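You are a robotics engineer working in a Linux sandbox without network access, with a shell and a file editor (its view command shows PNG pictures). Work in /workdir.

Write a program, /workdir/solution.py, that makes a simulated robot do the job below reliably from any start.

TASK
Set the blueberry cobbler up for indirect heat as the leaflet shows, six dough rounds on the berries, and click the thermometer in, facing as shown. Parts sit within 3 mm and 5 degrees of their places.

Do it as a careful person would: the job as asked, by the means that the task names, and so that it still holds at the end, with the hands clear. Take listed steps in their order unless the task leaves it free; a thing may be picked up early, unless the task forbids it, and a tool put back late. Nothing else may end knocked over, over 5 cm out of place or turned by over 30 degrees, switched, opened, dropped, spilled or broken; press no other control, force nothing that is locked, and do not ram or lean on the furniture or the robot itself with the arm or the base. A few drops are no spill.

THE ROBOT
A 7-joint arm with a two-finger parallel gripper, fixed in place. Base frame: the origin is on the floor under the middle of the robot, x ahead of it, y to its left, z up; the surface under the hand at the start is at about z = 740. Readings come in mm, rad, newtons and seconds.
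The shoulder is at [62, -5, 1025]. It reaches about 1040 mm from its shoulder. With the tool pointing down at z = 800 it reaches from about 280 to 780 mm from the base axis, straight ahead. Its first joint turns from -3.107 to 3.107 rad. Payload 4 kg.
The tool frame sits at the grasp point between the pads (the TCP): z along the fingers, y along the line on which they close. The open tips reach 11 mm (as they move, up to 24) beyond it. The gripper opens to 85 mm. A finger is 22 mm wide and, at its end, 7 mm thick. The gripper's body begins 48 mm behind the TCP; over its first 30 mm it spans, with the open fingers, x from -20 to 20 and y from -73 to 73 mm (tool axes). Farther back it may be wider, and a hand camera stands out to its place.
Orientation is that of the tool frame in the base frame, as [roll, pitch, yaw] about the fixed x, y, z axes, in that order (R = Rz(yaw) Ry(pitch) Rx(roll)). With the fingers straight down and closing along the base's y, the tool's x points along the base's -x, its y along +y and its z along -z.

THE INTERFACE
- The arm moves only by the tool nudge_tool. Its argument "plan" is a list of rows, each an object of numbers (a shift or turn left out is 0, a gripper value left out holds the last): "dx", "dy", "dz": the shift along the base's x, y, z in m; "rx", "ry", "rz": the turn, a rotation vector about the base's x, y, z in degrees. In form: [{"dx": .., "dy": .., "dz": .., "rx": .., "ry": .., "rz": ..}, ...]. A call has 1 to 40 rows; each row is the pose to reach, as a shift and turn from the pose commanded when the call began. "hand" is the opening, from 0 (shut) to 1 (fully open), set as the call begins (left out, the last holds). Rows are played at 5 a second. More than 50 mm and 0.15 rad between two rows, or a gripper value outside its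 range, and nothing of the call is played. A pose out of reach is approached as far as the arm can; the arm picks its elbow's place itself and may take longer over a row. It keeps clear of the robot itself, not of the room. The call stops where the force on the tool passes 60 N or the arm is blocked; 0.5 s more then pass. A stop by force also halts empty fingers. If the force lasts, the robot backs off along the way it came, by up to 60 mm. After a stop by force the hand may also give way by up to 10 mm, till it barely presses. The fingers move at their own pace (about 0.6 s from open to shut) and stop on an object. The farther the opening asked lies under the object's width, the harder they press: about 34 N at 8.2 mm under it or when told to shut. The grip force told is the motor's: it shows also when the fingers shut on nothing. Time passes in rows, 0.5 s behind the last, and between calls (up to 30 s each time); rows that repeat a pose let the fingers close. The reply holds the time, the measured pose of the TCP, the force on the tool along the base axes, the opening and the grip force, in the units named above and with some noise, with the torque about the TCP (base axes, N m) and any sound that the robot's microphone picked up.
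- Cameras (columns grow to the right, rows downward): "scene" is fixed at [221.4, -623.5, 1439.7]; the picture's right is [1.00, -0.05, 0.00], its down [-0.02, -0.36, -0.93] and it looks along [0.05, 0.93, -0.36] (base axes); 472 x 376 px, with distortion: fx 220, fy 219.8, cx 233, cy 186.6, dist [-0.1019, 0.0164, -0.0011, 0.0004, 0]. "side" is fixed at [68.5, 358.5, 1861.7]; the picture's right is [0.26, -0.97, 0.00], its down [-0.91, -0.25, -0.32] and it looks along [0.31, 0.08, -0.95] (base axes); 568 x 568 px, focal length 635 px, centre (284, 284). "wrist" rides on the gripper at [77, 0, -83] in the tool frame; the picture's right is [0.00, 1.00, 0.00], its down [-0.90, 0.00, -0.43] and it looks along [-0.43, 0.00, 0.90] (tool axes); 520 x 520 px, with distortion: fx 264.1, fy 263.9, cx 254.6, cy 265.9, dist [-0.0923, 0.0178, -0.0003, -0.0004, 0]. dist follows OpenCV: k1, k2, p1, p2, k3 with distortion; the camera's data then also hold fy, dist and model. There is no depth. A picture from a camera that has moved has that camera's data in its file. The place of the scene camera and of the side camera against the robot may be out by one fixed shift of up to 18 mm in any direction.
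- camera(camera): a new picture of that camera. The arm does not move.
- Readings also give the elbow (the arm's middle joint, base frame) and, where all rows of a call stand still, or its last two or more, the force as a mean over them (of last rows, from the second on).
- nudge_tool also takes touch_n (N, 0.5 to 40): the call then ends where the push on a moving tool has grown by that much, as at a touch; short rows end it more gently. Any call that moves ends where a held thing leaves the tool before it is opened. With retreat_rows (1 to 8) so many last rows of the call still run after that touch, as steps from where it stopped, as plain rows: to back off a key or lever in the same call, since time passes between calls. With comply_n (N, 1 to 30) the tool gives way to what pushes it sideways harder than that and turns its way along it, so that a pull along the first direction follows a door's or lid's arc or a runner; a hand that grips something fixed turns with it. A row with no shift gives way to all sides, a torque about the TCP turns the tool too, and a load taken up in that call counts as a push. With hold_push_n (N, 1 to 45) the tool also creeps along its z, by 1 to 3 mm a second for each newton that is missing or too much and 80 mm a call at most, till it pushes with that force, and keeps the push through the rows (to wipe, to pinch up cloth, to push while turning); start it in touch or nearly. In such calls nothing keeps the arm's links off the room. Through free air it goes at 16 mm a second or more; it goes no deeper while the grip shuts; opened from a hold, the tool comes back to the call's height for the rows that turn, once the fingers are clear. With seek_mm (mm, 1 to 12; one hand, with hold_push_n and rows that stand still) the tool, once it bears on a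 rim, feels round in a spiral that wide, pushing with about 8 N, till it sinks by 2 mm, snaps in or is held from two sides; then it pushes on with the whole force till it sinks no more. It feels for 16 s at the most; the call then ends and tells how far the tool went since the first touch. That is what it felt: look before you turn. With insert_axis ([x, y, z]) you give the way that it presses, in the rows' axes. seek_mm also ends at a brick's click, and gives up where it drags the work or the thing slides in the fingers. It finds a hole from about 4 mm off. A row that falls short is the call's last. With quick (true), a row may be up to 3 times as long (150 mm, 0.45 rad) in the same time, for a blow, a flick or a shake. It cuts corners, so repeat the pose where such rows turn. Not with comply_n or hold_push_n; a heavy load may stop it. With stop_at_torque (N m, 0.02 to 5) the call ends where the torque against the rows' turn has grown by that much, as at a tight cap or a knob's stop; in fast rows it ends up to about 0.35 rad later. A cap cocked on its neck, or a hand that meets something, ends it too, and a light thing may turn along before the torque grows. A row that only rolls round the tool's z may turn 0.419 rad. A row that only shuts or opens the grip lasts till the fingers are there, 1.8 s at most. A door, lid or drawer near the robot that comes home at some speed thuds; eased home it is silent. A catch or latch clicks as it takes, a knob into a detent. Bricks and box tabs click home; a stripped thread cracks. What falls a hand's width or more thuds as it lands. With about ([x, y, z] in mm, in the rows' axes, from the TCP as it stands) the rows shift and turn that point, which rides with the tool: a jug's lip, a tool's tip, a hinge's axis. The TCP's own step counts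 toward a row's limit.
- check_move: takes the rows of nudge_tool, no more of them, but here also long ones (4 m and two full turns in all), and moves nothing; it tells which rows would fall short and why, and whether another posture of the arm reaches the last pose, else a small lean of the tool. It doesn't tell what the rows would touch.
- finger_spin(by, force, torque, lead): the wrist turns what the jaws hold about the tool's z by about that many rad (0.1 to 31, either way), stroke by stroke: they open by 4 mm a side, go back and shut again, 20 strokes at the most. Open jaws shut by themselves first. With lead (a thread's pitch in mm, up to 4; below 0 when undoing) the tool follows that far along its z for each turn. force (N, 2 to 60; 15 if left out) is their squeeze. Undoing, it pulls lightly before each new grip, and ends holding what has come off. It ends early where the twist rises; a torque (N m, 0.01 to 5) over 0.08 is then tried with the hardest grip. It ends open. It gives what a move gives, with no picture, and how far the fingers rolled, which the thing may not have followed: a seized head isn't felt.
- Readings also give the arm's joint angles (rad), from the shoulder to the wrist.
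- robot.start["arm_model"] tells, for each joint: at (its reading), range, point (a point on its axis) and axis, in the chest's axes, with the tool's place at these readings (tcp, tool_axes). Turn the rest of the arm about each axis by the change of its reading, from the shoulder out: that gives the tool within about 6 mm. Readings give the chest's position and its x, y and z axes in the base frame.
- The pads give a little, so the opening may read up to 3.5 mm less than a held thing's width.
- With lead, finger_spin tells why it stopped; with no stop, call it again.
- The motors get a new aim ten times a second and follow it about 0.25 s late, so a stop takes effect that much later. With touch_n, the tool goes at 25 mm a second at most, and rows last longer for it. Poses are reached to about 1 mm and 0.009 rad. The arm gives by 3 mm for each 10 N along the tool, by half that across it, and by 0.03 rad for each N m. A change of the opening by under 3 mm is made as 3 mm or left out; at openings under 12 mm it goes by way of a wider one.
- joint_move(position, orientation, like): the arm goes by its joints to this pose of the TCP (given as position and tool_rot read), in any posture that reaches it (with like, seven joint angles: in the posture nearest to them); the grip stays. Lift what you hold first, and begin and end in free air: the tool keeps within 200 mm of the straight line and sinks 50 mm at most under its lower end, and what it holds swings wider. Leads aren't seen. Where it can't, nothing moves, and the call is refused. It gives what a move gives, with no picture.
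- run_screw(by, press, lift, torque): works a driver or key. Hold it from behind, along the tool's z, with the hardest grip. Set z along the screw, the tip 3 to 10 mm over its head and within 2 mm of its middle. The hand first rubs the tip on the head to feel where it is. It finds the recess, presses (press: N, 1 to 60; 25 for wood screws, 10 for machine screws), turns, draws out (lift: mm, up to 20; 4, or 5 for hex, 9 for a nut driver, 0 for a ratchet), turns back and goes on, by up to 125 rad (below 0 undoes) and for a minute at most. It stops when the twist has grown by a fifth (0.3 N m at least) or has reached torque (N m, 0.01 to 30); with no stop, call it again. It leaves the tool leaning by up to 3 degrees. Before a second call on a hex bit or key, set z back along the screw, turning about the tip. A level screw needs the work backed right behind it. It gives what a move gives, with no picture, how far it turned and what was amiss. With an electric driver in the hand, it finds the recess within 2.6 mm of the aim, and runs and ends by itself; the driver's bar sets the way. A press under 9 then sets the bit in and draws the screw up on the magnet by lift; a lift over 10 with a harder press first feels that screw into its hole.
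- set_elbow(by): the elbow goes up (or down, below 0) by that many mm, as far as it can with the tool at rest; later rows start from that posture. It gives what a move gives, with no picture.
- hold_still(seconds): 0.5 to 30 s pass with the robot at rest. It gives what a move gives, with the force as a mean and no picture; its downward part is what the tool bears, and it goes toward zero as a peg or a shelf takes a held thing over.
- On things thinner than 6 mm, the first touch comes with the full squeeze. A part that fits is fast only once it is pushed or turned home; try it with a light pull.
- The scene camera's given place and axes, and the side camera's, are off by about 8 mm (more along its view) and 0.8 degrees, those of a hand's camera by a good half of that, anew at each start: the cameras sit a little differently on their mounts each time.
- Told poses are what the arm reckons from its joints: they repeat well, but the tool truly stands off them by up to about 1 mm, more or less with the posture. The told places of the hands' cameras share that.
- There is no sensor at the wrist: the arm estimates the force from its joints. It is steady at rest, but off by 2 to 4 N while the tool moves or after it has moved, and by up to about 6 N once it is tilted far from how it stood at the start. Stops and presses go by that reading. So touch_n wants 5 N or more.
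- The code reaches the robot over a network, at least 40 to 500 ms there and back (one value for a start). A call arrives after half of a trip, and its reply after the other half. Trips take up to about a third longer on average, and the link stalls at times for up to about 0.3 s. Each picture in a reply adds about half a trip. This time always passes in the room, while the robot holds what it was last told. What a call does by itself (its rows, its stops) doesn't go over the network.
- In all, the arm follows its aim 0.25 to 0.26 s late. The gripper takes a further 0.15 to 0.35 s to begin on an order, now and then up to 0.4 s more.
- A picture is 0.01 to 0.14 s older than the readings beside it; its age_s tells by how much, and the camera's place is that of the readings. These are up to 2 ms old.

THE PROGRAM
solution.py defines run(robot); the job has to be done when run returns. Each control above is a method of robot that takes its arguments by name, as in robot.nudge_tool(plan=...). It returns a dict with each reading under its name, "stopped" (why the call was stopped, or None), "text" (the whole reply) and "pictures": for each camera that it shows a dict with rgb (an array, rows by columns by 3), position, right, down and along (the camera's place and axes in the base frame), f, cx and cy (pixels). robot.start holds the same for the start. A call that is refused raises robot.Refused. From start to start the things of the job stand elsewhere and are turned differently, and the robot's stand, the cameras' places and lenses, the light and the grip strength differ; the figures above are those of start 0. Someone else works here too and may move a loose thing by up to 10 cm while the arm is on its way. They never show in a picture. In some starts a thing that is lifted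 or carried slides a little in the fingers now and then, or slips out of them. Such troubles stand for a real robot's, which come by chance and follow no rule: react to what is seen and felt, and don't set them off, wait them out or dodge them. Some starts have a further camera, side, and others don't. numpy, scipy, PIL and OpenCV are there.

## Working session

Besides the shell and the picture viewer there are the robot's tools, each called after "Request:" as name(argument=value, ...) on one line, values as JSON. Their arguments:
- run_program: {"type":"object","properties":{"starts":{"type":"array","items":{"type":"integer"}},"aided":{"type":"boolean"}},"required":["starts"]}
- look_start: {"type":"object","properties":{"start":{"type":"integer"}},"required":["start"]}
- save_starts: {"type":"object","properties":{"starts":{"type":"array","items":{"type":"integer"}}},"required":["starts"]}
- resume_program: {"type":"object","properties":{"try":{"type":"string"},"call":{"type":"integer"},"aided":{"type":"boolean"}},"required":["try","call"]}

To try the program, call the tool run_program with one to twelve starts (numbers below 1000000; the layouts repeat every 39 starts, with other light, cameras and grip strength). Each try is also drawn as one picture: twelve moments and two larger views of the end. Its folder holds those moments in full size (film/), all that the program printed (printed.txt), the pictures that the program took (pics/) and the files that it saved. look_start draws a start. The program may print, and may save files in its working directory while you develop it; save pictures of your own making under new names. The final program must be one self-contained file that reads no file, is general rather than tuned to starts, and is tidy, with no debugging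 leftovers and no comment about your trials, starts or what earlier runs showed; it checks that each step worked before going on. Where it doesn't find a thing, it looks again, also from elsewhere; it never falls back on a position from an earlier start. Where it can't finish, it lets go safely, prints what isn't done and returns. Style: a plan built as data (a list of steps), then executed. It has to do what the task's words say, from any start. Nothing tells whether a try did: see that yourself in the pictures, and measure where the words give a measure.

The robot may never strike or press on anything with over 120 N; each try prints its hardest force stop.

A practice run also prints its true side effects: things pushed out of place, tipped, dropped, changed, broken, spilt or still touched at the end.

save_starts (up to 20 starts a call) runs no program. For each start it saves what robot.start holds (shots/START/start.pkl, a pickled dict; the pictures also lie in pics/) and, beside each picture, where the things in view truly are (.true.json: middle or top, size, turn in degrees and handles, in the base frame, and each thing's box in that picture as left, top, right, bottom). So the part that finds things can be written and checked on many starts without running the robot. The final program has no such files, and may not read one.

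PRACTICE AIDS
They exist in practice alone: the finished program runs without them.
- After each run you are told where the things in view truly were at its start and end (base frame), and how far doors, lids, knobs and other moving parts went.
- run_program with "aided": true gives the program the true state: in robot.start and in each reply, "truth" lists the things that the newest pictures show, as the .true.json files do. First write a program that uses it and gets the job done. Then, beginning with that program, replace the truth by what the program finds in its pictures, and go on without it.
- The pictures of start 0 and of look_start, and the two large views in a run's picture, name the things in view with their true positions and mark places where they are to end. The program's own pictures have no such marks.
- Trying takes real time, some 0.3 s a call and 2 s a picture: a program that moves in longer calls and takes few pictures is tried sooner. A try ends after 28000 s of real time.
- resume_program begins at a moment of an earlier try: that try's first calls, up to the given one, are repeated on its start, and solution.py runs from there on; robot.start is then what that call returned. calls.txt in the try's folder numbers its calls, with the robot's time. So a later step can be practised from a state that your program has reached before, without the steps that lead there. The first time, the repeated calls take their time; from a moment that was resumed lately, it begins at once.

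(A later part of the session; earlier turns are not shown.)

```bash
cd /workdir && cat src/p2z_calib.py src/p3_room.py src/p4_arm.py src/p5_parts.py
```

```text
# ---------------------------------------------------------------------------------------------------- the camera's mount

def common_features(shots):
    """Features seen in two shots: the numbers of the shots and the lines of sight in each."""
    sift, matcher, features, pairs = cv2.SIFT_create(900, contrastThreshold=.02, enable_precise_upscale=True), cv2.BFMatcher(), {}, []
    for i, shot in enumerate(shots):
        keys, looks = sift.detectAndCompute(shot.rgb.mean(-1).astype(np.uint8), shot.free)
        if len(keys) < 10:
            continue
        rays = shot.rays(np.array([key.pt for key in keys]))
        for j, (other_rays, other_looks) in features.items():
            pairs += [(i, j, rays[m.queryIdx], other_rays[m.trainIdx])
                      for m, second in matcher.knnMatch(looks, other_looks, 2) if m.distance < .7 * second.distance]
        features[i] = rays, looks
    return [np.array(column) for column in zip(*pairs)]


def find_mount(shots):
    """How the camera sits on the hand, from what several shots have in common."""
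    first, second, rays_a, rays_b = common_features(shots)
    told = np.array([shot.told for shot in shots])

    def crossings(poses, use):
        """By how many pixels each pair of lines of sight misses, how far off the nearer end is, and at what angle."""
        i, j = first[use], second[use]
        a, b = np.einsum("nij,nj->ni", poses[i, :3, :3], rays_a[use]), np.einsum("nij,nj->ni", poses[j, :3, :3], rays_b[use])
        base, normal = poses[j, :3, 3] - poses[i, :3, 3], np.cross(a, b)
        sine = np.linalg.norm(normal, axis=1) + 1e-9
        far_a, far_b = ((np.cross(base, ray) * normal).sum(1) / sine ** 2 for ray in (b, a))
        return (base * normal).sum(1) / sine / (np.hypot(far_a, far_b) + 1e-9) * shots[0].focal[0], np.minimum(far_a, far_b), sine

    miss, far, sine = crossings(told, slice(None))
    use = np.flatnonzero((abs(miss) < 20) & (far > 100) & (far < 900) & (sine > .1))
    step = np.zeros(6)
    for scale in (5, 2, 1):
        step = least_squares(lambda s: crossings(told @ twist(s), use)[0], step, loss="cauchy", f_scale=scale).x
    use = use[abs(crossings(told @ twist(step), use)[0]) < 1.2]
    use = use[::len(use) // 2500 + 1]

    def errors(x):
        """Each told pose may itself be slightly off: x holds the mount and then six values a shot."""
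        slips = np.array([twist(slip * vec(.5, .5, .5, .05, .05, .05)) for slip in x[6:].reshape(-1, 6)])
        return np.r_[np.tanh(2 * crossings(told @ slips @ twist(x[:6]), use)[0]), x[6:], x[:6] / vec(8, 8, 8, 1, 1, 1)]
    return twist(least_squares(errors, np.r_[step, np.zeros(6 * len(shots))], max_nfev=15).x[:6])


# ---------------------------------------------------------------------------------------------------- room to move

# A box with round upright corners; with a `wall`, only a ring of that thickness.
Solid = namedtuple("Solid", "pose half corner wall")


def slab(a, b, bottom, top, corner=0., wall=0., at=(0, 0)):
    return Solid(shift(*at, (bottom + top) / 2), vec(a, b, (top - bottom) / 2), corner, wall)


def posed(pose, solids):
    return [solid._replace(pose=pose @ solid.pose) for solid in solids]


def box_distance(excess):
    return np.linalg.norm(np.maximum(excess, 0), axis=-1) + np.minimum(excess.max(-1), 0)


def distance(solid, points):
    """How far the points lie outside a solid; inside it, below 0."""
    excess = abs((points - place(solid.pose)) @ solid.pose[:3, :3]) - solid.half
    sideways = box_distance(excess[..., :2] + solid.corner) - solid.corner
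    if solid.wall:
        sideways = abs(sideways + solid.wall / 2) - solid.wall / 2
    return box_distance(np.stack([sideways, excess[..., 2]], -1))


def clearances(points, solids, horizon=60.):
    """The least distance of the points from each of the solids, as far as the horizon."""
    points = points.reshape(-1, 3)
    gaps = []
    for solid in solids:
        reach = abs(solid.pose[:3, :3]) @ solid.half + horizon
        near = points[(abs(points - place(solid.pose)) < reach).all(1)]
        gaps.append(min(distance(solid, near).min(), horizon) if len(near) else horizon)
    return np.array(gaps)


def surface(solids, spacing):
    """Points all over the outside of the solids."""
    clouds = []
    for solid in solids:
        ticks = [np.linspace(-half, half, int(np.ceil(2 * half / spacing)) + 1) for half in solid.half]
        points = np.stack(np.meshgrid(*ticks), -1).reshape(-1, 3)
        points = points[(abs(points) > solid.half - 1e-6).any(1)]
        inner = np.clip(points[:, :2], solid.corner - solid.half[:2], solid.half[:2] - solid.corner)
        beyond = points[:, :2] - inner
        points[:, :2] = inner + unit(beyond) * np.minimum(np.linalg.norm(beyond, axis=1, keepdims=True), solid.corner)
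        clouds.append(apply(solid.pose, points))
    return np.vstack(clouds)


HAND_BODY = surface([slab(46, 46, -350, -78, 46), slab(21, 17, -115, -77, at=(82, 0)),
                     slab(20, 20, -130, -85, at=(-37, 0)), slab(40, 46, -180, -125, 15, at=(40, 0))], 24)


@lru_cache
def hand_points(opening):
    """Points all over the hand, in the tool's frame."""
    sections = finger_sections(opening)
    sections = np.vstack([sections, (sections[1:] + sections[:-1]) / 2])
    return np.vstack([HAND_BODY, [(x * half, side * y, z) for z, half, *ys in sections for y in np.linspace(*ys, 3)
                                  for x in (-1, -.5, 0, .5, 1) for side in (-1, 1)]])


def swept(poses, points):
    return np.array([apply(pose, points) for pose in poses])


def backed(tool, by):
    """The tool drawn back as nearly upwards as it can go without the pads moving across their faces."""
    closing = tool[:3, 1]
    return shift(*by * unit(UP - closing[2] * closing)) @ tool


def risk(tool, opening, solids):
    """How awkward and tight it is to work at this pose: infinite where it is out of reach or the hand won't fit."""
    slack = min(ease(tool), ease(backed(tool, 60)))
    if slack < -.2:
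        return np.inf
    gaps = clearances(apply(tool, hand_points(opening)), solids, 25.)
    if gaps.min() < 0:
        return np.inf
    return np.exp(-gaps / 3).sum() + .3 * np.exp(-slack / .1) + .02 * abs(joints_for(tool)[6])


# ---------------------------------------------------------------------------------------------------- the arm

class Trouble(Exception):
    """Something didn't go as planned. The step may be tried again."""


ROW_KEYS = "dx", "dy", "dz", "rx", "ry", "rz"
ROWS_A_SECOND, MOST_ROWS, TURN_SPEED = 5, 40, 38.


class Arm:
    def __init__(self, robot):
        self.robot = robot
        self.mount = None
        self.clicked = False
        self.read(robot.start)

    def read(self, reply):
        self.reply = reply
        self.pose = shift(*reply["position"])
        self.pose[:3, :3] = Rotation.from_euler("xyz", reply["tool_rot"]).as_matrix()
        self.joints = vec(*reply["joint angles"])
        self.opening = reply["opening"]
        self.clicked |= bool(re.search(r"^heard.*(snap|click)", reply["text"], re.MULTILINE))

    def shoot(self):
        reply = self.robot.camera(camera="wrist")
        shot = Shot(reply["pictures"]["wrist"], self.opening, self.mount)
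        dev_shot(self, reply, shot)  #dev
        return shot

    def nudge(self, poses, **options):
        """Plays the poses as rows and tells whether they ran to their end."""
        rows = [np.r_[(place(pose) - place(self.pose)) / 1000, rotation_between(self.pose, pose)] for pose in poses]
        self.read(self.robot.nudge_tool(plan=[dict(zip(ROW_KEYS, map(float, row))) for row in rows], **options))
        dev_nudge(self, poses, options)  #dev
        return not self.reply["stopped"] and "out of reach" not in self.reply["text"]

    def follow(self, poses, speed=200., **options):
        """Goes through the poses, starting and stopping gently, and tells whether it got to the last."""
        poses = [self.pose, *poses]
        legs = [gap(a, b) for a, b in zip(poses, poses[1:])]
        clock = np.cumsum([0] + [max(length / speed, angle / TURN_SPEED, 1e-3) for length, angle in legs])
        needed = 1.5 * ROWS_A_SECOND * clock[-1]
        calls = int(np.ceil(needed / (MOST_ROWS - 1)))
        beats = np.linspace(0, 1, int(np.ceil(needed / calls)) + 1)[1:]
        for call in range(calls):
            times = (call + beats ** 2 * (3 - 2 * beats)) / calls * clock[-1]
            marks = np.minimum(np.interp(times, clock, range(len(poses))), len(legs) - 1e-9)
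            rows = [blend(poses[int(mark)], poses[int(mark) + 1], mark % 1) for mark in marks]
            if not self.nudge(rows + rows[-1:], **options):
                return False
        return True

    def go(self, *poses, speed=200., **options):
        if not self.follow(poses, speed, **options):
            raise Trouble(f"the arm stopped short ({self.reply['stopped'] or 'out of reach'})")

    def swing(self, goal):
        """Goes by the joints to the posture with the elbow straight up."""
        joints = joints_for(goal)
        angles = Rotation.from_matrix(goal[:3, :3]).as_euler("xyz")
        try:
            self.read(self.robot.joint_move(position=place(goal).tolist(), orientation=angles.tolist(),
                                            like=joints.tolist()))
        except self.robot.Refused:
            log("joint_move refused", place(goal), joints)  #dev
            self.go(*[tool_at(q) for q in np.linspace(self.joints, joints, 30)[1:]])
        if gap(self.pose, goal)[0] > 15:
            raise Trouble("the arm didn't get where it was sent")

    def set_opening(self, opening):
        for _ in range(3):
            if self.nudge([self.pose] * 3, hand=opening / FULL_OPENING):
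                break


# ---------------------------------------------------------------------------------------------------- parts and grips

# `tool` is the tool's pose in the part's frame. The fingers come in at the opening `enter`, are told to go to `shut`,
# then read within `reads`, and let go at `leave`.
Grip = namedtuple("Grip", "tool enter shut reads leave cost")
LEANS = (0, 12, -12, 24, 35, 45)
UPRIGHT = turn("y", 90)


def pads(orientation, spot, width, ahead=0.):
    """The tool with its fingertips, `width` apart, at `spot`, and then moved `ahead` along their ends."""
    return shift(*spot) @ orientation @ shift(x=ahead, z=-fingertip(width))


def sine(angle):
    return np.sin(np.radians(angle))


SHIELD_GRIPS = [
    Grip(pads(hand(along + back, lean), (*wall, 5 + abs(sine(lean)) * (11 - 12 * abs(sine(lean)))), 3, 12 * sine(lean)),
         25, 0, (1.5, 7), 25, cost + abs(lean) / 150)
    for wall, along, cost in (((0, -78.5), 0, 0), ((113.5, 0), 90, .3)) for back in (0, 180) for lean in LEANS]
TRIVET_GRIPS = [Grip(pads(hand(90, lean), (0, 0, 22), 48), 55, 30, (44, 51), 55, abs(lean) / 100) for lean in LEANS]
DISH_GRIPS = [
    Grip(pads(turn("x", 13) @ hand(towards, lean), (0, -60.3, 32.6 + 11 * abs(sine(lean))), 4),
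         25, 0, (2, 12), 25, abs(lean) / 40)
    for towards in (0, 180) for lean in (0, 10, -10, 20)]
ROUND_GRIPS = [Grip(pads(hand(0, lean), (0, 0, 12), 42, 8 * sine(lean)),
                    enter, 41.5, (33, 46), 46.5, cost + abs(lean) / 100)
               for enter, cost in ((58, 0), (50, .3)) for lean in LEANS]
RIM_GRIPS = [Grip(pads(hand(towards, lean), (0, 0, max(-3.5, 11 * abs(sine(lean)) - 10)), 46, 7 * sine(lean)),
                  enter, 30, (42, 49), 58, cost + abs(lean) / 100 + abs(sine(towards)) / 4)
             for enter, cost in ((60, 0), (53, .3)) for towards in (0, 25, -25, 180, 155, -155, 45, -45, 135, -135)
             for lean in (*LEANS, 55, 65)]
COLLAR_GRIPS = [Grip(pads(hand(towards, lean), (37, 0, -3.5), 16, min(lean / 4, 6)),
                     28, 0, (12, 18), 28, 1 + lean / 100) for towards in (0, 180) for lean in (0, 12, 24, 35)]
STANDING_GRIPS = [Grip(pads(hand(0, lean), (7, 0, 2.5), 46), opening, 30, (42, 49), opening, cost + narrow)
                  for lean, cost in ((50, 0), (42, .2), (56, .2)) for opening, narrow in ((60, 0), (53, .2))]
FACE_GRIPS = [Grip(inverse(UPRIGHT) @ pads(hand(towards, lean), (0, 0, 7), 14), 34, 0, (11, 18), 34, abs(lean) / 60)
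              for towards in (90, -90) for lean in (0, 12, -12, 24, 35)]

# How a held part may slip: from one of the `guesses` on, with a `freedom` as in `fit`. A
# slip is made up for once a shift or turn passes its `notice`; those without one vanish as the part is set down.
Slipping = namedtuple("Slipping", "shape guesses freedom notice")
NEVER = np.inf
WALL_SLIPS = [shift(x=-6), shift(x=6), shift(z=6), *[turn("x", angle) for angle in (-18, -12, -6, 6, 12, 18)],
              *[turn("y", sign * angle) for angle in range(4, 41, 4) for sign in (-1, 1)]]
DIAL_SLIPS = [*[shift(**{axis: by}) for axis in "xz" for by in (-5, 5)],
              *[turn("y", pitch) @ turn("z", spin) for pitch in range(-30, 31, 10) for spin in range(-21, 22, 7)]]
SHIELD_SLIPPING = Slipping(SHIELD, WALL_SLIPS, vec(3, .5, 3, 5, 5, .5), vec(2.7, NEVER, 4.5, NEVER, 3, NEVER))
TRIVET_SLIPPING = SHIELD_SLIPPING._replace(shape=TRIVET)
DISH_SLIPPING = SHIELD_SLIPPING._replace(shape=DISH)
DIAL_SLIPPING = Slipping(HELD_THERMOMETER, DIAL_SLIPS, vec(2, .5, 2, 1, 3, 3), vec(2.7, NEVER, 2.7, NEVER, 3.5, 2.5))

# `afar` is the shape to search for and `sure` the support that counts as seen. `levels` are the heights over the
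# table at which the part may lie flat; the last is the one in the stack.
Part = namedtuple("Part", "shape afar sure levels solids grips slipping", defaults=((), None))

GRATE_PART = Part(GRATE, GRATE, .5, (0,), [
    slab(146, 96, 0, GRATE_TOP), slab(10.5, 10.5, 0, SOCKET_TOP, 10.5, at=SOCKET_PLACE[:2]),
    *[slab(14, 14, 0, 26, at=(x - 14, y)) for x in (-110, 110) for y in (-75, 75)]])
SHIELD_PART = Part(SHIELD, SHIELD, .7, (0, 17.4), [slab(115, 80, 0, 3, 10), slab(115, 80, 0, 20, 10, 3)],
                   SHIELD_GRIPS, SHIELD_SLIPPING)
TRIVET_PART = Part(TRIVET, TRIVET, .7, (0, 21.2), [slab(109.5, 74.5, 0, 30)], TRIVET_GRIPS, TRIVET_SLIPPING)
DISH_PART = Part(DISH, DISH, .48, (0, 51.2), [
    slab(88, 59, 0, 34, 20), slab(94, 65.5, 0, 50.5, 24, 5.7), *[slab(15, 28, 42, 50, at=(x, 0)) for x in (-112, 112)]],
    DISH_GRIPS, DISH_SLIPPING)
ROUND_PART = Part(ROUND, ROUND_FROM_AFAR, .5, (0, 8, 17.4, 85.2), [slab(22, 22, 0, 20, 22)], ROUND_GRIPS)
THERMOMETER_PART = Part(THERMOMETER, DIAL, .62, (7.7, 15.7, 25.1), [
    slab(23, 23, -7.5, 7.5, 23), slab(16, 4, -4, 4, at=(39, 0)), slab(3, 8, -7.5, 7.5, at=(37, 0))],
    RIM_GRIPS + COLLAR_GRIPS, DIAL_SLIPPING)
BOARD_PART = Part(BOARD, BOARD, .45, (0,), [slab(115, 65, 0, 8)])
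BLOCK_PART = Part(BLOCK, BLOCK, .85, (0,), [slab(30, 30, 0, 22)])
LEAFLET_PART = Part(LEAFLET, LEAFLET_FOOT, .7, (2,), [
    Solid(turn("x", 63) @ shift(0, 149, -20), vec(214, 152, 22), 0, 0), slab(214, 60, 0, 140, at=(0, 135))])


class Thing:
    """A part on the table. `spot` is its place on the grate once its turn has come."""

    def __init__(self, part, pose=None):
        self.part, self.pose, self.spot = part, pose, None
        self.name = part.shape.name
        self.small = min(part.shape.size[:2]) < 30

    def solids(self):
        return posed(self.pose, self.part.solids)

    def top(self):
        return apply(self.pose, (0, 0, self.part.shape.size[2]))

    def footprint(self):
        return self.pose, self.part.shape.size

    def spins(self):
        """The turns that leave the thing looking the same."""
        return [turn("z", angle) for angle in np.arange(0, 360, self.part.shape.symmetry or 7.5)]

    def turned_like(self, other):
        """Of the poses that leave the thing looking the same, the one nearest to the other pose."""
        return min((self.pose @ spin for spin in self.spins()), key=lambda pose: gap(pose, other)[1])
```

```bash
cd /workdir && cat src/p6_looking.py src/p8_plan.py dev/hooks.py
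```

```text
# ---------------------------------------------------------------------------------------------------- looking about

TABLE_HEIGHT = 740.
WANTED = [(LEAFLET_PART, False), (SHIELD_PART, True), (DISH_PART, True), (TRIVET_PART, True), *[(ROUND_PART, True)] * 6,
          (THERMOMETER_PART, True), (BLOCK_PART, False), (BOARD_PART, False)]
# Views of the grate, as spin and slant; spots to look at, along the grate and away from the robot.
GRATE_VIEWS = (-100, 0), (-50, 25), (0, 0), (45, -20), (95, 0)
FIRST_SPOTS = (300, -10), (0, -150), (-280, -110)
ALL_SPOTS = (-360, 40), (-330, -200), (0, -220), (330, -200), (360, 110), (0, 0)


def raised(tool, lift):
    inward = unit((SHOULDER - place(tool)) * (1, 1, 0))
    return max((shift(*lift * (UP + k * inward)) @ tool for k in (0, .5, 1)), key=lambda pose: min(ease(pose), 0))


class Bench:
    """What is known of the table, and the moves of the empty hand that find it out."""

    def __init__(self, robot):
        self.arm = Arm(robot)
        self.table = TABLE_HEIGHT
        self.things, self.walls = [], []
        self.grate = self.area = None
        self.askews = cycle((0, 20, -20))

    def all_of(self, part):
        return [thing for thing in self.things if thing.part is part]

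    def solids(self, but=None):
        fixed = [slab(2000, 2000, self.table - 50, self.table), slab(60, 60, 0, SHOULDER[2] + 70, 60, at=SHOULDER[:2])]
        return fixed + self.walls + [solid for thing in self.things if thing is not but for solid in thing.solids()]

    def front(self):
        """The grate's pose, turned so that y points away from the robot."""
        away = self.grate.pose[:3, 1] @ (place(self.grate.pose) - SHOULDER) > 0
        return self.grate.pose @ turn("z", 0 if away else 180)

    def room(self, tools):
        return clearances(swept(tools, hand_points(round(self.arm.opening))), self.solids()).min()

    def travel(self, goal):
        start = self.arm.pose
        needed = min(30, self.room([start]) - 3, self.room([goal]) - 3)
        length, angle = gap(start, goal)
        if length < 130 and angle < 20 and self.room([blend(start, goal, k / 8) for k in range(8)]) > needed:
            return self.arm.go(goal)
        for lift in (0, 60, 130, 200):
            first, last = raised(start, lift), raised(goal, lift)
            joints = joints_for(first) if lift else self.arm.joints
            if self.room([tool_at(q) for q in np.linspace(joints, joints_for(last), 24)]) > needed:
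                break
        if lift:
            self.arm.go(first)
        self.arm.swing(last)
        if lift:
            self.arm.go(goal)

    def view(self, target, height, spin=0., slant=0., aside=0.):
        """A shot of the target, from as nearly straight above as the arm and the room allow."""
        azimuth = bearing(target)
        sideways = turn("z", azimuth)[:3, 1]
        for outward in (0, 6, -6, 12, -12, 18, -18, 24, -24, 30, 36, 42):
            for more in (0, 35, -35):
                tool = turn(sideways, -outward) @ hand(azimuth + spin + more, 10 + slant)
                sight = (tool @ turn("y", -10))[:3, 2]
                tool[:3, 3] = target - height * sight + aside * sideways - apply(tool, place(CAMERA))
                if ease(tool) > .03 and self.room([tool]) > 25:
                    self.travel(tool)
                    return self.arm.shoot()
        raise Trouble("there is no way to look there")

    def views(self, spots, height):
        shots = []
        for target in apply(self.front(), [(*spot, 0) for spot in spots]):
            with suppress(Trouble):
                shots.append(self.view(target, height))
        return shots

    def sight(self, thing, shots, guess):
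        """Fits a thing from a guess; one that seems to lie flat on something is fitted as lying flat."""
        shape = thing.part.shape
        if shape is THERMOMETER:
            loose = fit_thermometer(shots, guess)
        elif shape is LEAFLET:
            return fit(shape, shots, guess, vec(30, 30, 3, 1, 1, 10), 10.)
        elif shape is ROUND:
            loose = fit_round(shots, guess)
            unmoved = thing.pose is not None and gap(loose.pose, thing.pose)[0] < 6
            if not (unmoved or any(is_dough(shot, loose.pose) for shot in shots)):
                loose = loose._replace(support=.68 * loose.support)
        else:
            loose = fit(shape, shots, guess, LOOSE)
        drop = min(self.table + vec(*thing.part.levels) - loose.pose[2, 3], key=abs)
        if abs(drop) < 4 and tilt(loose.pose) < (9 if thing.small else 3):
            lying = shift(z=drop) @ level(loose.pose) @ turn("y", -1 if shape is THERMOMETER else 0)
            flat = fit(shape, shots, lying, FLAT if shape.symmetry else FLAT * NO_SPIN, 3.)
            if flat.support > loose.support - .1:
                return loose._replace(pose=flat.pose)
        return loose

    def seek(self, thing, shots, centre, radius):
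        """The pose of a thing within `radius` of `centre`, or None where the shots don't show it."""
        part = thing.part
        others = [other for other in self.things if other is not thing and other.part is not BOARD_PART
                  and (thing.small or not other.small)]
        guesses = [] if thing.pose is None else [thing.pose]
        for height in part.levels[:1] if thing.pose is None else part.levels:
            taken = [other.footprint() for other in others if abs(other.pose[2, 3] - self.table - height) < 12]
            guesses += search(part.afar, shots, vec(*centre[:2], self.table + height), radius, 3, taken)
        if part is THERMOMETER_PART:
            guesses += [face @ shift(z=-7) for shot in shots for face in plain_discs(shot, 21.3, self.table + 19)
                        if np.linalg.norm((place(face) - centre)[:2]) < radius]
        sightings = [self.sight(thing, best_shots(shots, part.shape, guess, 2), guess) for guess in guesses]
        dev_seek(thing, sightings)  #dev
        sightings = [sighting for sighting in sightings if sighting.support > part.sure and sighting.doubt < 4
                     and not any(other.small and gap(other.pose, sighting.pose)[0] < 19 for other in others)]
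        return max(sightings, key=lambda sighting: sighting.support).pose if sightings else None

    def locate(self, thing):
        """Looks at a thing from above and returns the shots. Where it has gone, looks nearby and then everywhere."""
        wider = [[apply(inverse(self.front()), place(thing.pose))[:2]], ALL_SPOTS]
        for _ in range(5):
            shots = ([self.view(thing.top(), 190, aside=aside) for aside in (-60, 60)] if thing.small
                     else [self.view(thing.top(), 250)])
            pose = self.seek(thing, shots, place(thing.pose), 110)
            if pose is not None and gap(pose, thing.pose)[0] < 30:
                thing.pose = pose
                return shots
            while pose is None and wider:
                pose = self.seek(thing, shots + self.views(wider.pop(0), 340), place(self.grate.pose), 600)
            if pose is None:
                break
            thing.pose = pose
        raise Trouble(f"the {thing.name} isn't to be found")

    def find_grate(self):
        """Looks out over the table in one direction after another, and returns the shots."""
        start = bearing(place(self.arm.pose))
        foot = vec(*SHOULDER[:2], self.table)
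        shots = []
        for azimuth in sorted(range(-75, 76, 30), key=lambda azimuth: abs(azimuth - .65 * start)):
            ahead, tool = turn("z", azimuth)[:3, 0], hand(azimuth, 25)
            tool[:3, 3] = foot + 480 * ahead + 500 * UP - apply(tool, place(CAMERA))
            self.travel(tool)
            shot = self.arm.shoot()
            shots.append(shot)
            best = best_fit(GRATE, [shot], search(GRATE, [shot], foot + 620 * ahead, 350, 3), vec(30, 30, 10, 1, 1, 15))
            log("far view", azimuth, best.support)  #dev
            if best.support > .8 and shot.shows(shot.project(apply(best.pose, GRATE.edges[0].points))).mean() > .8:
                self.grate = Thing(GRATE_PART, level(best.pose))
                self.things = [self.grate]
                return shots
        raise Trouble("the grate isn't to be found")

    def survey(self):
        """Finds the grate, how the camera sits on the hand, and all the other things."""
        self.arm.mount, self.things, self.walls = None, [], []
        askew = next(self.askews)
        shots = self.find_grate()
        close = [self.view(self.grate.top(), 315, spin + askew, slant) for spin, slant in GRATE_VIEWS]
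        shots += close + self.views(FIRST_SPOTS, 420)
        self.arm.mount = find_mount(shots)
        for shot in shots:
            shot.seat(self.arm.mount)
        grate = fit_grate(GRATE, close, vec(*place(self.grate.pose)[:2], TABLE_HEIGHT), 60, LEVEL)
        if grate.support < GRATE_PART.sure + .15:
            raise Trouble("the grate doesn't show clearly")
        ends = [level(grate.pose) @ spin for spin in self.grate.spins()]
        sockets = [fit(SOCKET, close, end @ shift(*SOCKET_PLACE), vec(1, 1, .1, .01, .01, .01), 3.).support for end in ends]
        log("grate", place(grate.pose), yaw(grate.pose), grate.support, sockets, len(shots))  #dev
        if max(sockets) < min(sockets) + .25:
            raise Trouble("the grate's socket doesn't show clearly")
        self.grate.pose = ends[np.argmax(sockets)]
        self.table = self.grate.pose[2, 3]
        further = [ALL_SPOTS]
        for part, needed in WANTED:
            thing = Thing(part)
            region = (apply(self.front(), (0, 170, 0)), 200) if part is LEAFLET_PART else (place(self.grate.pose), 560)
            pose = self.seek(thing, shots, *region)
            if pose is None and needed and further:
                shots += self.views(further.pop(), 320)
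                pose = self.seek(thing, shots, place(self.grate.pose), 600)
            if pose is not None:
                thing.pose = pose
                self.things.append(thing)
                dev_truth("found", thing)  #dev
            elif needed:
                raise Trouble(f"a {thing.name} isn't to be found")
        self.fence_off()

    def fence_off(self):
        """The table is known to reach under all the things; what stands beyond them to the sides isn't known."""
        points = np.vstack([surface(thing.solids(), 30) for thing in self.things])
        self.area = cv2.convexHull(points[:, :2].astype(np.float32))
        along = apply(inverse(self.grate.pose), points)[:, 0]
        self.walls = posed(self.grate.pose, [slab(200, 600, 0, 330, at=(x, 0)) for x in (along.min() - 270, along.max() + 270)])


# ---------------------------------------------------------------------------------------------------- the plan

Step = namedtuple("Step", "aim action arguments", defaults=((),))
PLAN = [
    Step("finding the grate and the parts", Job.survey),
    Step("freeing the parts to be lifted", Job.clear_parts),
    Step("the heat shield on the grate", Job.stack, (SHIELD_PART,)),
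    Step("the trivet in the shield", Job.stack, (TRIVET_PART,)),
    Step("the dish on the trivet", Job.stack, (DISH_PART,)),
    *[Step(f"the {row} {column} dough round", Job.stack, (ROUND_PART, (x, y)))
      for row, y in (("front", -28), ("back", 28)) for column, x in (("middle", 0), ("left", -56), ("right", 56))],
    Step("a look over the six rounds", Job.look_over),
    Step("the thermometer clicked in, facing the front", Job.click_in),
    Step("the last look over the cobbler", Job.look_over),
]
ATTEMPTS = 6


def carry_out(job, step):
    for _ in range(ATTEMPTS):
        try:
            step.action(job, *step.arguments)
            return True
        except (Trouble, job.arm.robot.Refused) as trouble:
            print(f"Trouble with {step.aim}: {trouble}.")
            job.let_go()
    return False


def run(robot):
    job = Job(robot)
    plan = dev_start(job, PLAN)  #dev
    for number, step in enumerate(PLAN):
        if step not in plan: continue  #dev
        dev_step(job, step)  #dev
        if not carry_out(job, step):
            print("Not done: " + "; ".join(step.aim for step in PLAN[number:]) + ".")
            return
    dev_step(job, None)  #dev
    print("Done.")


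# ---- dev hooks
import pickle, time, os
np.set_printoptions(precision=1, suppress=True, linewidth=250)
DEV = dict(n=0, truth=[], arm=None, log=None)
RESUME = None
def fmt(v):
    if isinstance(v, (float, np.floating)): return '%.2f' % v
    if isinstance(v, (tuple, list)): return '(' + ' '.join(fmt(x) for x in v) + ')'
    return str(v)
def log(*a):
    if DEV['log'] is None: DEV['log'] = open('log.txt', 'a')
    DEV['log'].write(' '.join(fmt(x) for x in a) + '\n'); DEV['log'].flush()
_print = print
def print(*a):
    _print(*a); log('!!', *a)
def dev_shot(arm, reply, shot):
    DEV['n'] += 1; DEV['truth'] = reply.get('truth') or []
    pic = dict(reply['pictures']['wrist']); pic['rgb'] = cv2.imencode('.png', pic['rgb'])[1]
    with open('shots.pkl', 'ab') as f: pickle.dump(dict(n=DEV['n'], pic=pic, opening=arm.opening, mount=arm.mount, truth=DEV['truth'], tool=arm.pose, t=arm.reply['time_s']), f)
def dev_nudge(arm, poses, options):
    if arm.reply['elbow'][2] < 1080 and gap(poses[0], poses[-1])[0] > 30: log('    elbow', arm.reply['elbow'], arm.joints)
    r = arm.reply; heard = [l for l in r['text'].splitlines() if l.startswith('heard')]
    if r['stopped'] or heard or 'out of reach' in r['text']:
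        log('    nudge', r['time_s'], str(r['stopped'])[:50], heard, 'reach!' * ('out of reach' in r['text']), gap(arm.pose, poses[-1]), r['wrist_force'], r['opening'], r['gripper_force'])
def true_of(thing, pose):
    key = {'heat shield': 'shield', 'dough round': 'round', 'grate': 'baking', 'block': 'stand'}.get(thing.name, thing.name)
    mid = apply(pose, {'thermometer': (15.5, 0, 0), 'leaflet': (0, 96, 132), 'grate': (0, 0, 17)}.get(thing.name, (0, 0, thing.part.shape.size[2] / 2)))
    L = [t for t in DEV['truth'] if key in t['name']]
    if not L: return ''
    t = min(L, key=lambda t: np.linalg.norm(mid - t['centre']))
    return 'err %s yaw %.1f truetilt %s' % (mid - t['centre'], 0 if thing.name == 'dough round' else wrap(2 * (yaw(pose) - t['yaw'] - 90 * (thing.name == 'thermometer'))) / 2, t['tilt'])
def dev_truth(tag, thing):
    log('  #%d' % DEV['n'], tag, thing.name, place(thing.pose), 'tilt %.1f' % tilt(thing.pose), true_of(thing, thing.pose))
def dev_seek(thing, sightings):
    log('    seek', thing.name, sorted([s.support for s in sightings])[::-1][:6])
def dev_hold(job, before, seen):
    h = job.hold
    log('  #%d' % DEV['n'], 'hold', seen, job.arm.opening, job.arm.reply['gripper_force'], true_of(h.thing, h.thing.pose))
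    with open('holds.pkl', 'ab') as f: pickle.dump(dict(n=DEV['n'], kind='hold', name=h.thing.name, expected=job.arm.pose @ before, seen=h.thing.pose), f)
def dev_extra(job, kind):
    job.arm.shoot(); h = job.hold
    log('  #%d' % DEV['n'], kind, true_of(h.thing, job.arm.pose @ h.offset))
    with open('holds.pkl', 'ab') as f: pickle.dump(dict(n=DEV['n'], kind=kind, name=h.thing.name, expected=job.arm.pose @ h.offset, grate=job.grate.pose), f)
def dev_inspect(job, thing, sighting):
    DEV.setdefault('seen', {}); key = (thing.name, thing.spot); m = job.miss(thing)
    if abs(DEV['seen'].get(key, -9) - m) < .5 and sighting.support > thing.part.sure: return
    DEV['seen'][key] = m
    log('  #%d' % DEV['n'], 'sits', thing.name, thing.spot, sighting.support, 'miss', job.miss(thing), (place(thing.pose) - place(job.places_of(thing)[0]))[:2], true_of(thing, sighting.pose))
PARTS = {p.shape.name: p for p in (GRATE_PART, SHIELD_PART, TRIVET_PART, DISH_PART, ROUND_PART, THERMOMETER_PART, BOARD_PART, BLOCK_PART, LEAFLET_PART)}
def dev_step(job, step):
    log('==', step and step.aim, 't', job.arm.reply['time_s'])
    state = dict(aim=step and step.aim, t=job.arm.reply['time_s'], mount=job.arm.mount, table=job.table, area=job.area, walls=[tuple(w) for w in job.walls], things=[(t.name, t.pose, t.spot) for t in job.things])
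    with open('states.pkl', 'ab') as f: pickle.dump(state, f)
def dev_start(job, plan):
    if RESUME is None: return plan
    s = pickle.loads(RESUME); job.arm.mount = s['mount']; job.table = s['table']; job.area = s['area']; job.walls = [Solid(*w) for w in s['walls']]
    for n, pose, spot in s['things']:
        t = Thing(PARTS[n], pose); t.spot = spot; job.things.append(t)
    job.grate = job.things[0]
    return plan[[p.aim for p in plan].index(s['aim']):]
```

```bash
cd /workdir && sed -n 1,250p src/p7_job.py
```

```text
# ---------------------------------------------------------------------------------------------------- handling

class NoGrip(Trouble):
    pass


# In the tool's frame, `taken` is the held thing's pose as the fingers shut, `offset` its pose after lasting slips, and
# `sag` how it hangs from there till it is set down. `origin` is where it lay.
Hold = namedtuple("Hold", "thing grip taken offset sag origin")
STACK = vec(-14, 0, 0)
BEARERS = {TRIVET.name: SHIELD_PART, DISH.name: TRIVET_PART, ROUND.name: DISH_PART}
STANDING_HEIGHT = 45.
FELT = .6  # The least grip force that tells a round from empty fingers.
DISH_RECOIL = 1.  # How far the dish springs back towards the hand as the fingers open.


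def cheapest(candidates, cost):
    """The three cheapest candidates that are possible at all, each after its cost."""
    priced = sorted(((cost(candidate), candidate) for candidate in candidates), key=itemgetter(0))
    return [pair for pair in priced[:3] if pair[0] < np.inf]


def ways(start, goal, hold):
    """Ways for the tool to bring a held thing over the goal: first those that keep it level, low ones first."""
    tool = inverse(hold.offset)
    spin = heading((goal @ tool)[:3, 1]) - heading((start @ tool)[:3, 1])
    righted = turn("z", -spin) @ goal
    righted[:3, 3] = place(start)
    if gap(start, righted)[1] < 30:
        start = righted
    height = max(start[2, 3], goal[2, 3])
    inward = unit((SHOULDER - (place(start) + place(goal)) / 2) * (1, 1, 0))
    timings = (0, 1), (.4, 1), (0, .6), (.3, .7)
    for extra, bow, total, (begin, end) in product((0, 20, 45, 80), (0, 60, -50, 130), both_ways(spin), timings):
        way = []
        for share in np.linspace(0, 1, 25):
            turned = np.clip((share - begin) / (end - begin), 0, 1)
            pose = turn("z", total * turned) @ blend(start, righted, turned)
            pose[:3, 3] = place(start) + share * (place(goal) - place(start) + 4 * (1 - share) * bow * inward)
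            pose[2, 3] = height + extra
            way.append(pose @ tool)
        yield way
    for extra in (20, 60, 110, 170, 230):
        ends = [joints_for(raised(pose @ tool, height + extra - pose[2, 3])) for pose in (start, goal)]
        way = [tool_at(joints) for joints in np.linspace(*ends, 25)]
        log("  by joints", extra, max(tilt(pose @ hold.offset) for pose in way))  #dev
        if hold.thing.small or max(tilt(pose @ hold.offset) for pose in way) < 15:
            yield way


class Job(Bench):
    def __init__(self, robot):
        super().__init__(robot)
        self.hold = None
        self.standing = None
        self.dial_up = False

    def choose(self, thing, grips, goals, limit=np.inf):
        """The easiest and roomiest grip and goal between which the thing can be carried; a goal that is tipped up
        counts against itself. The thing's pose is turned to suit the grip."""
        solids, options = self.solids(thing), []
        starts = [thing.pose @ spin for spin in thing.spins()]
        for grip in grips:
            taking = cheapest(starts, lambda start: risk(start @ grip.tool, grip.enter, solids)
                              + gap(start @ grip.tool, self.arm.pose)[1] / 1500)
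            leaving = taking and cheapest(goals, lambda goal: risk(goal @ grip.tool, grip.leave, solids)
                                          + max(goal[2, 0], 0))
            for (first, start), (last, goal) in product(taking, leaving):
                wrist = abs(joints_for(start @ grip.tool) - joints_for(goal @ grip.tool))[4:].sum()
                options.append((grip.cost + first + last + wrist / 30, grip, start, goal))
        for cost, grip, start, goal in sorted(options, key=itemgetter(0))[:25]:
            taken = inverse(grip.tool)
            hold = Hold(thing, grip, taken, taken, np.eye(4), start)
            if cost < limit and self.way_to(shift(z=20) @ goal, hold, shift(z=40) @ start @ grip.tool, 7.):
                thing.pose = start
                log("  grip", thing.name, "lean", round(tilt(grip.tool @ turn("x", 180))), (grip.cost, cost - grip.cost))  #dev
                return grip, goal
        raise NoGrip(f"there is no way to take the {thing.name}")

    def close_on(self, thing, grip):
        """From just above a thing, goes down round it and shuts the fingers."""
        tool = thing.pose @ grip.tool
        self.arm.go(backed(tool, 32))
        self.arm.follow([tool], 40, touch_n=8)
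        if gap(self.arm.pose, tool)[0] > 3:
            self.arm.go(backed(self.arm.pose, 50))
            raise Trouble(f"the fingers met something on the way to the {thing.name}")
        self.arm.set_opening(grip.shut)
        x, _, z = place(inverse(self.arm.pose) @ tool)
        taken = shift(x, 0, z) @ inverse(grip.tool)
        self.hold = Hold(thing, grip, taken, taken, np.eye(4), thing.pose)
        log("  shut", self.arm.opening, self.arm.reply["gripper_force"], self.arm.reply["wrist_force"], place(self.arm.pose) - place(tool))  #dev
        self.feel_hold()

    def hover(self, thing, grip):
        if abs(self.arm.opening - grip.enter) > 2:
            self.arm.set_opening(grip.enter)
        self.travel(backed(thing.pose @ grip.tool, 50))

    def take(self, thing, grips, goals, limit=np.inf):
        """Lifts a thing in a grip that suits one of the goals, and returns that goal."""
        shots = self.locate(thing)
        dev_truth("top", thing)  #dev
        grip, goal = self.choose(thing, grips, goals, limit)
        self.hover(thing, grip)
        shot = self.arm.shoot()
        near = fit(thing.part.shape, [shot], thing.pose, vec(10, 10, 3, 3, 3, 5))
        log("  near", near.support, gap(near.pose, thing.pose))  #dev
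        if near.support < thing.part.sure - .15 or gap(near.pose, thing.pose)[0] > (8 if thing.small else 4):
            raise Trouble(f"the {thing.name} isn't where it was")
        before = thing.pose
        if thing.small:
            thing.pose = self.sight(thing, [shot, *shots], thing.pose).pose
        dev_truth("near", thing)  #dev
        if gap(before, thing.pose)[1] > 5 or risk(thing.pose @ grip.tool, grip.enter, self.solids(thing)) == np.inf:
            grip, goal = self.choose(thing, grips, goals, limit)
            self.hover(thing, grip)
        self.close_on(thing, grip)
        self.arm.follow([shift(z=40) @ self.arm.pose], 60)
        self.see_hold()
        return goal

    def feel_hold(self):
        thing, grip, _, offset, sag, _ = self.hold
        thing.pose = self.arm.pose @ sag @ offset
        if not grip.reads[0] < self.arm.opening < grip.reads[1]:
            self.give_up_hold()

    def give_up_hold(self):
        name = self.hold.thing.name
        log("  lost", self.arm.opening, self.arm.reply["gripper_force"])  #dev
        self.release()
        raise Trouble(f"the {name} isn't in the fingers")

    def see_round(self, pose):
        """Fits the held round from this pose on. Its grip is too light always to be felt."""
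        seen = fit(HELD_ROUND, [self.arm.shoot()], pose, vec(5, 1, .01, .01, .01, .001), 12.)
        log("  #%d round" % DEV["n"], seen.support, self.arm.opening, self.arm.reply["gripper_force"], true_of(self.hold.thing, pose))  #dev
        if seen.support < .27 and self.arm.reply["gripper_force"] < FELT:
            self.give_up_hold()
        return seen

    def see_hold(self):
        """Checks that the thing is still held, and measures how it has sagged, slid and pitched in the fingers."""
        self.feel_hold()
        thing, taken, offset = self.hold.thing, self.hold.taken, self.hold.offset
        if thing.part is ROUND_PART:
            if self.arm.reply["gripper_force"] < FELT:
                self.see_round(thing.pose)
            return None
        shape, guesses, freedom, notice = thing.part.slipping
        shot, most = self.arm.shoot(), thing.part.sure - .25
        pinch = taken if thing.small else shift(z=fingertip(self.arm.opening) - 8)
        pivot, rest = self.arm.pose @ pinch, inverse(pinch) @ taken
        for guess in [np.eye(4), inverse(pinch) @ offset @ inverse(rest), *guesses]:
            seen = fit(shape, [shot], pivot @ guess @ rest, freedom, 5. if thing.small else 8., pivot=pivot)
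            slip = inverse(pivot) @ seen.pose @ inverse(rest)
            step = np.r_[place(slip), rotation_between(np.eye(4), slip)]
            moved = (abs(step) > notice).any()
            worth = seen.support - .12 * moved - .002 * abs(step).sum()
            if worth > most:
                most = worth
                lasting = step * (notice < NEVER if moved else vec(0 if thing.small else .5, 0, 0, 0, 0, 0))
                slid, hanging = (pinch @ twist(np.r_[lasting[:3], turns[3:]]) @ rest for turns in (lasting, step))
                self.hold = self.hold._replace(offset=slid, sag=hanging @ inverse(slid))
                thing.pose = seen.pose
                dev_seen = seen.support, moved, step[:3], step[3:]  #dev
        dev_hold(self, taken, locals().get("dev_seen"))  #dev
        return shot

    def way_to(self, goal, hold, tool, least=0.):
        """The first way from this pose of the tool that the arm can follow with room to spare, or else the roomiest."""
        solids = self.solids(hold.thing)
        points = np.vstack([apply(hold.sag @ hold.offset, surface(hold.thing.part.solids, 20)),
                            hand_points(max(hold.grip.shut, hold.grip.reads[0]))])
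        best, most = None, least
        for way in ways(tool @ hold.offset, goal, hold):
            slack = max(min(0, ease(way[0]), ease(way[-1])) - .03, -.25)
            if any(ease(pose) < slack for pose in way):
                continue
            if abs(np.diff([joints_for(pose) for pose in way], axis=0)).max() > 1:
                continue
            room = clearances(swept(way, points), solids, 20.).min()
            if room > most:
                best, most = way, room
            if room > 13:
                break
        log("  way", most)  #dev
        return best

    def carry(self, goal):
        """Brings the held thing to a pose in free air, and looks at how it sits there."""
        for _ in range(3):
            way = self.way_to(goal, self.hold, self.arm.pose)
            if way is None:
                break
            if all(gap(self.arm.pose, leg[-1])[0] < .5 or self.arm.follow(leg)
                   for leg in (way[:1], way[1:], [goal @ inverse(self.hold.offset)])):
                return self.see_hold()
            if "left" not in (self.arm.reply["stopped"] or ""):
                break
            self.see_hold()
        raise Trouble(f"the {self.hold.thing.name} couldn't be carried")

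    def line_up(self, tool):
        """Brings the tool exactly to a pose close by."""
        for _ in range(2):
            if max(gap(self.arm.pose, tool)) > .4:
                self.arm.follow([tool], 60)

    def first_touch(self, goal):
        """The tool's pose at which the lowest edge of the held thing, as it hangs, is at its place in the goal."""
        thing, _, _, offset, sag, _ = self.hold
        tool = goal @ inverse(offset)
        hanging = tool @ sag @ offset
        lowest = -np.sign(hanging[2, :3]) * (abs(hanging[2, :3]) > .02) * (*thing.part.solids[0].half[:2], 0)
        return shift(*apply(goal, lowest) - apply(hanging, lowest)) @ tool

    def lower(self, goal):
        """Sets the held thing down on its lowest edge and lets it settle about that. A round that proves to have slid
        is moved over."""
        thing = self.hold.thing
        for _ in range(3):
            touch, rest = self.first_touch(goal), goal @ inverse(self.hold.offset)
            self.line_up(shift(z=8) @ touch)
            self.arm.follow([touch, rest, shift(z=-1 if thing.small else -3) @ rest], 40, touch_n=10)
            self.feel_hold()
            log("  lowered", place(touch) - place(rest), place(self.arm.pose) - place(rest), self.arm.reply["wrist_force"][2], self.arm.opening, self.arm.reply["gripper_force"])  #dev
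            if thing.part is not ROUND_PART:
                break
            seen = self.see_round(goal)
            slide = (place(seen.pose) - place(goal)) @ np.cross(self.arm.pose[:3, 1], UP)
            log("  #%d down" % DEV["n"], seen.support, slide)  #dev
            if seen.support < .35 or abs(slide) < 2:
                break
            self.hold = self.hold._replace(offset=inverse(self.arm.pose) @ seen.pose)
            self.arm.follow([shift(z=6) @ self.arm.pose], 40)

    def release(self):
        (thing, grip, _, offset, *_), self.hold = self.hold, None
        thing.pose = self.arm.pose @ offset
        self.arm.set_opening(max(grip.leave, self.arm.opening + 3))
        clear = backed(self.arm.pose, 25)
        self.arm.go(clear, raised(clear, 35), speed=100)

    def put(self, goal):
        self.carry(shift(z=20) @ self.first_touch(goal) @ self.hold.offset)
        self.lower(goal)
```

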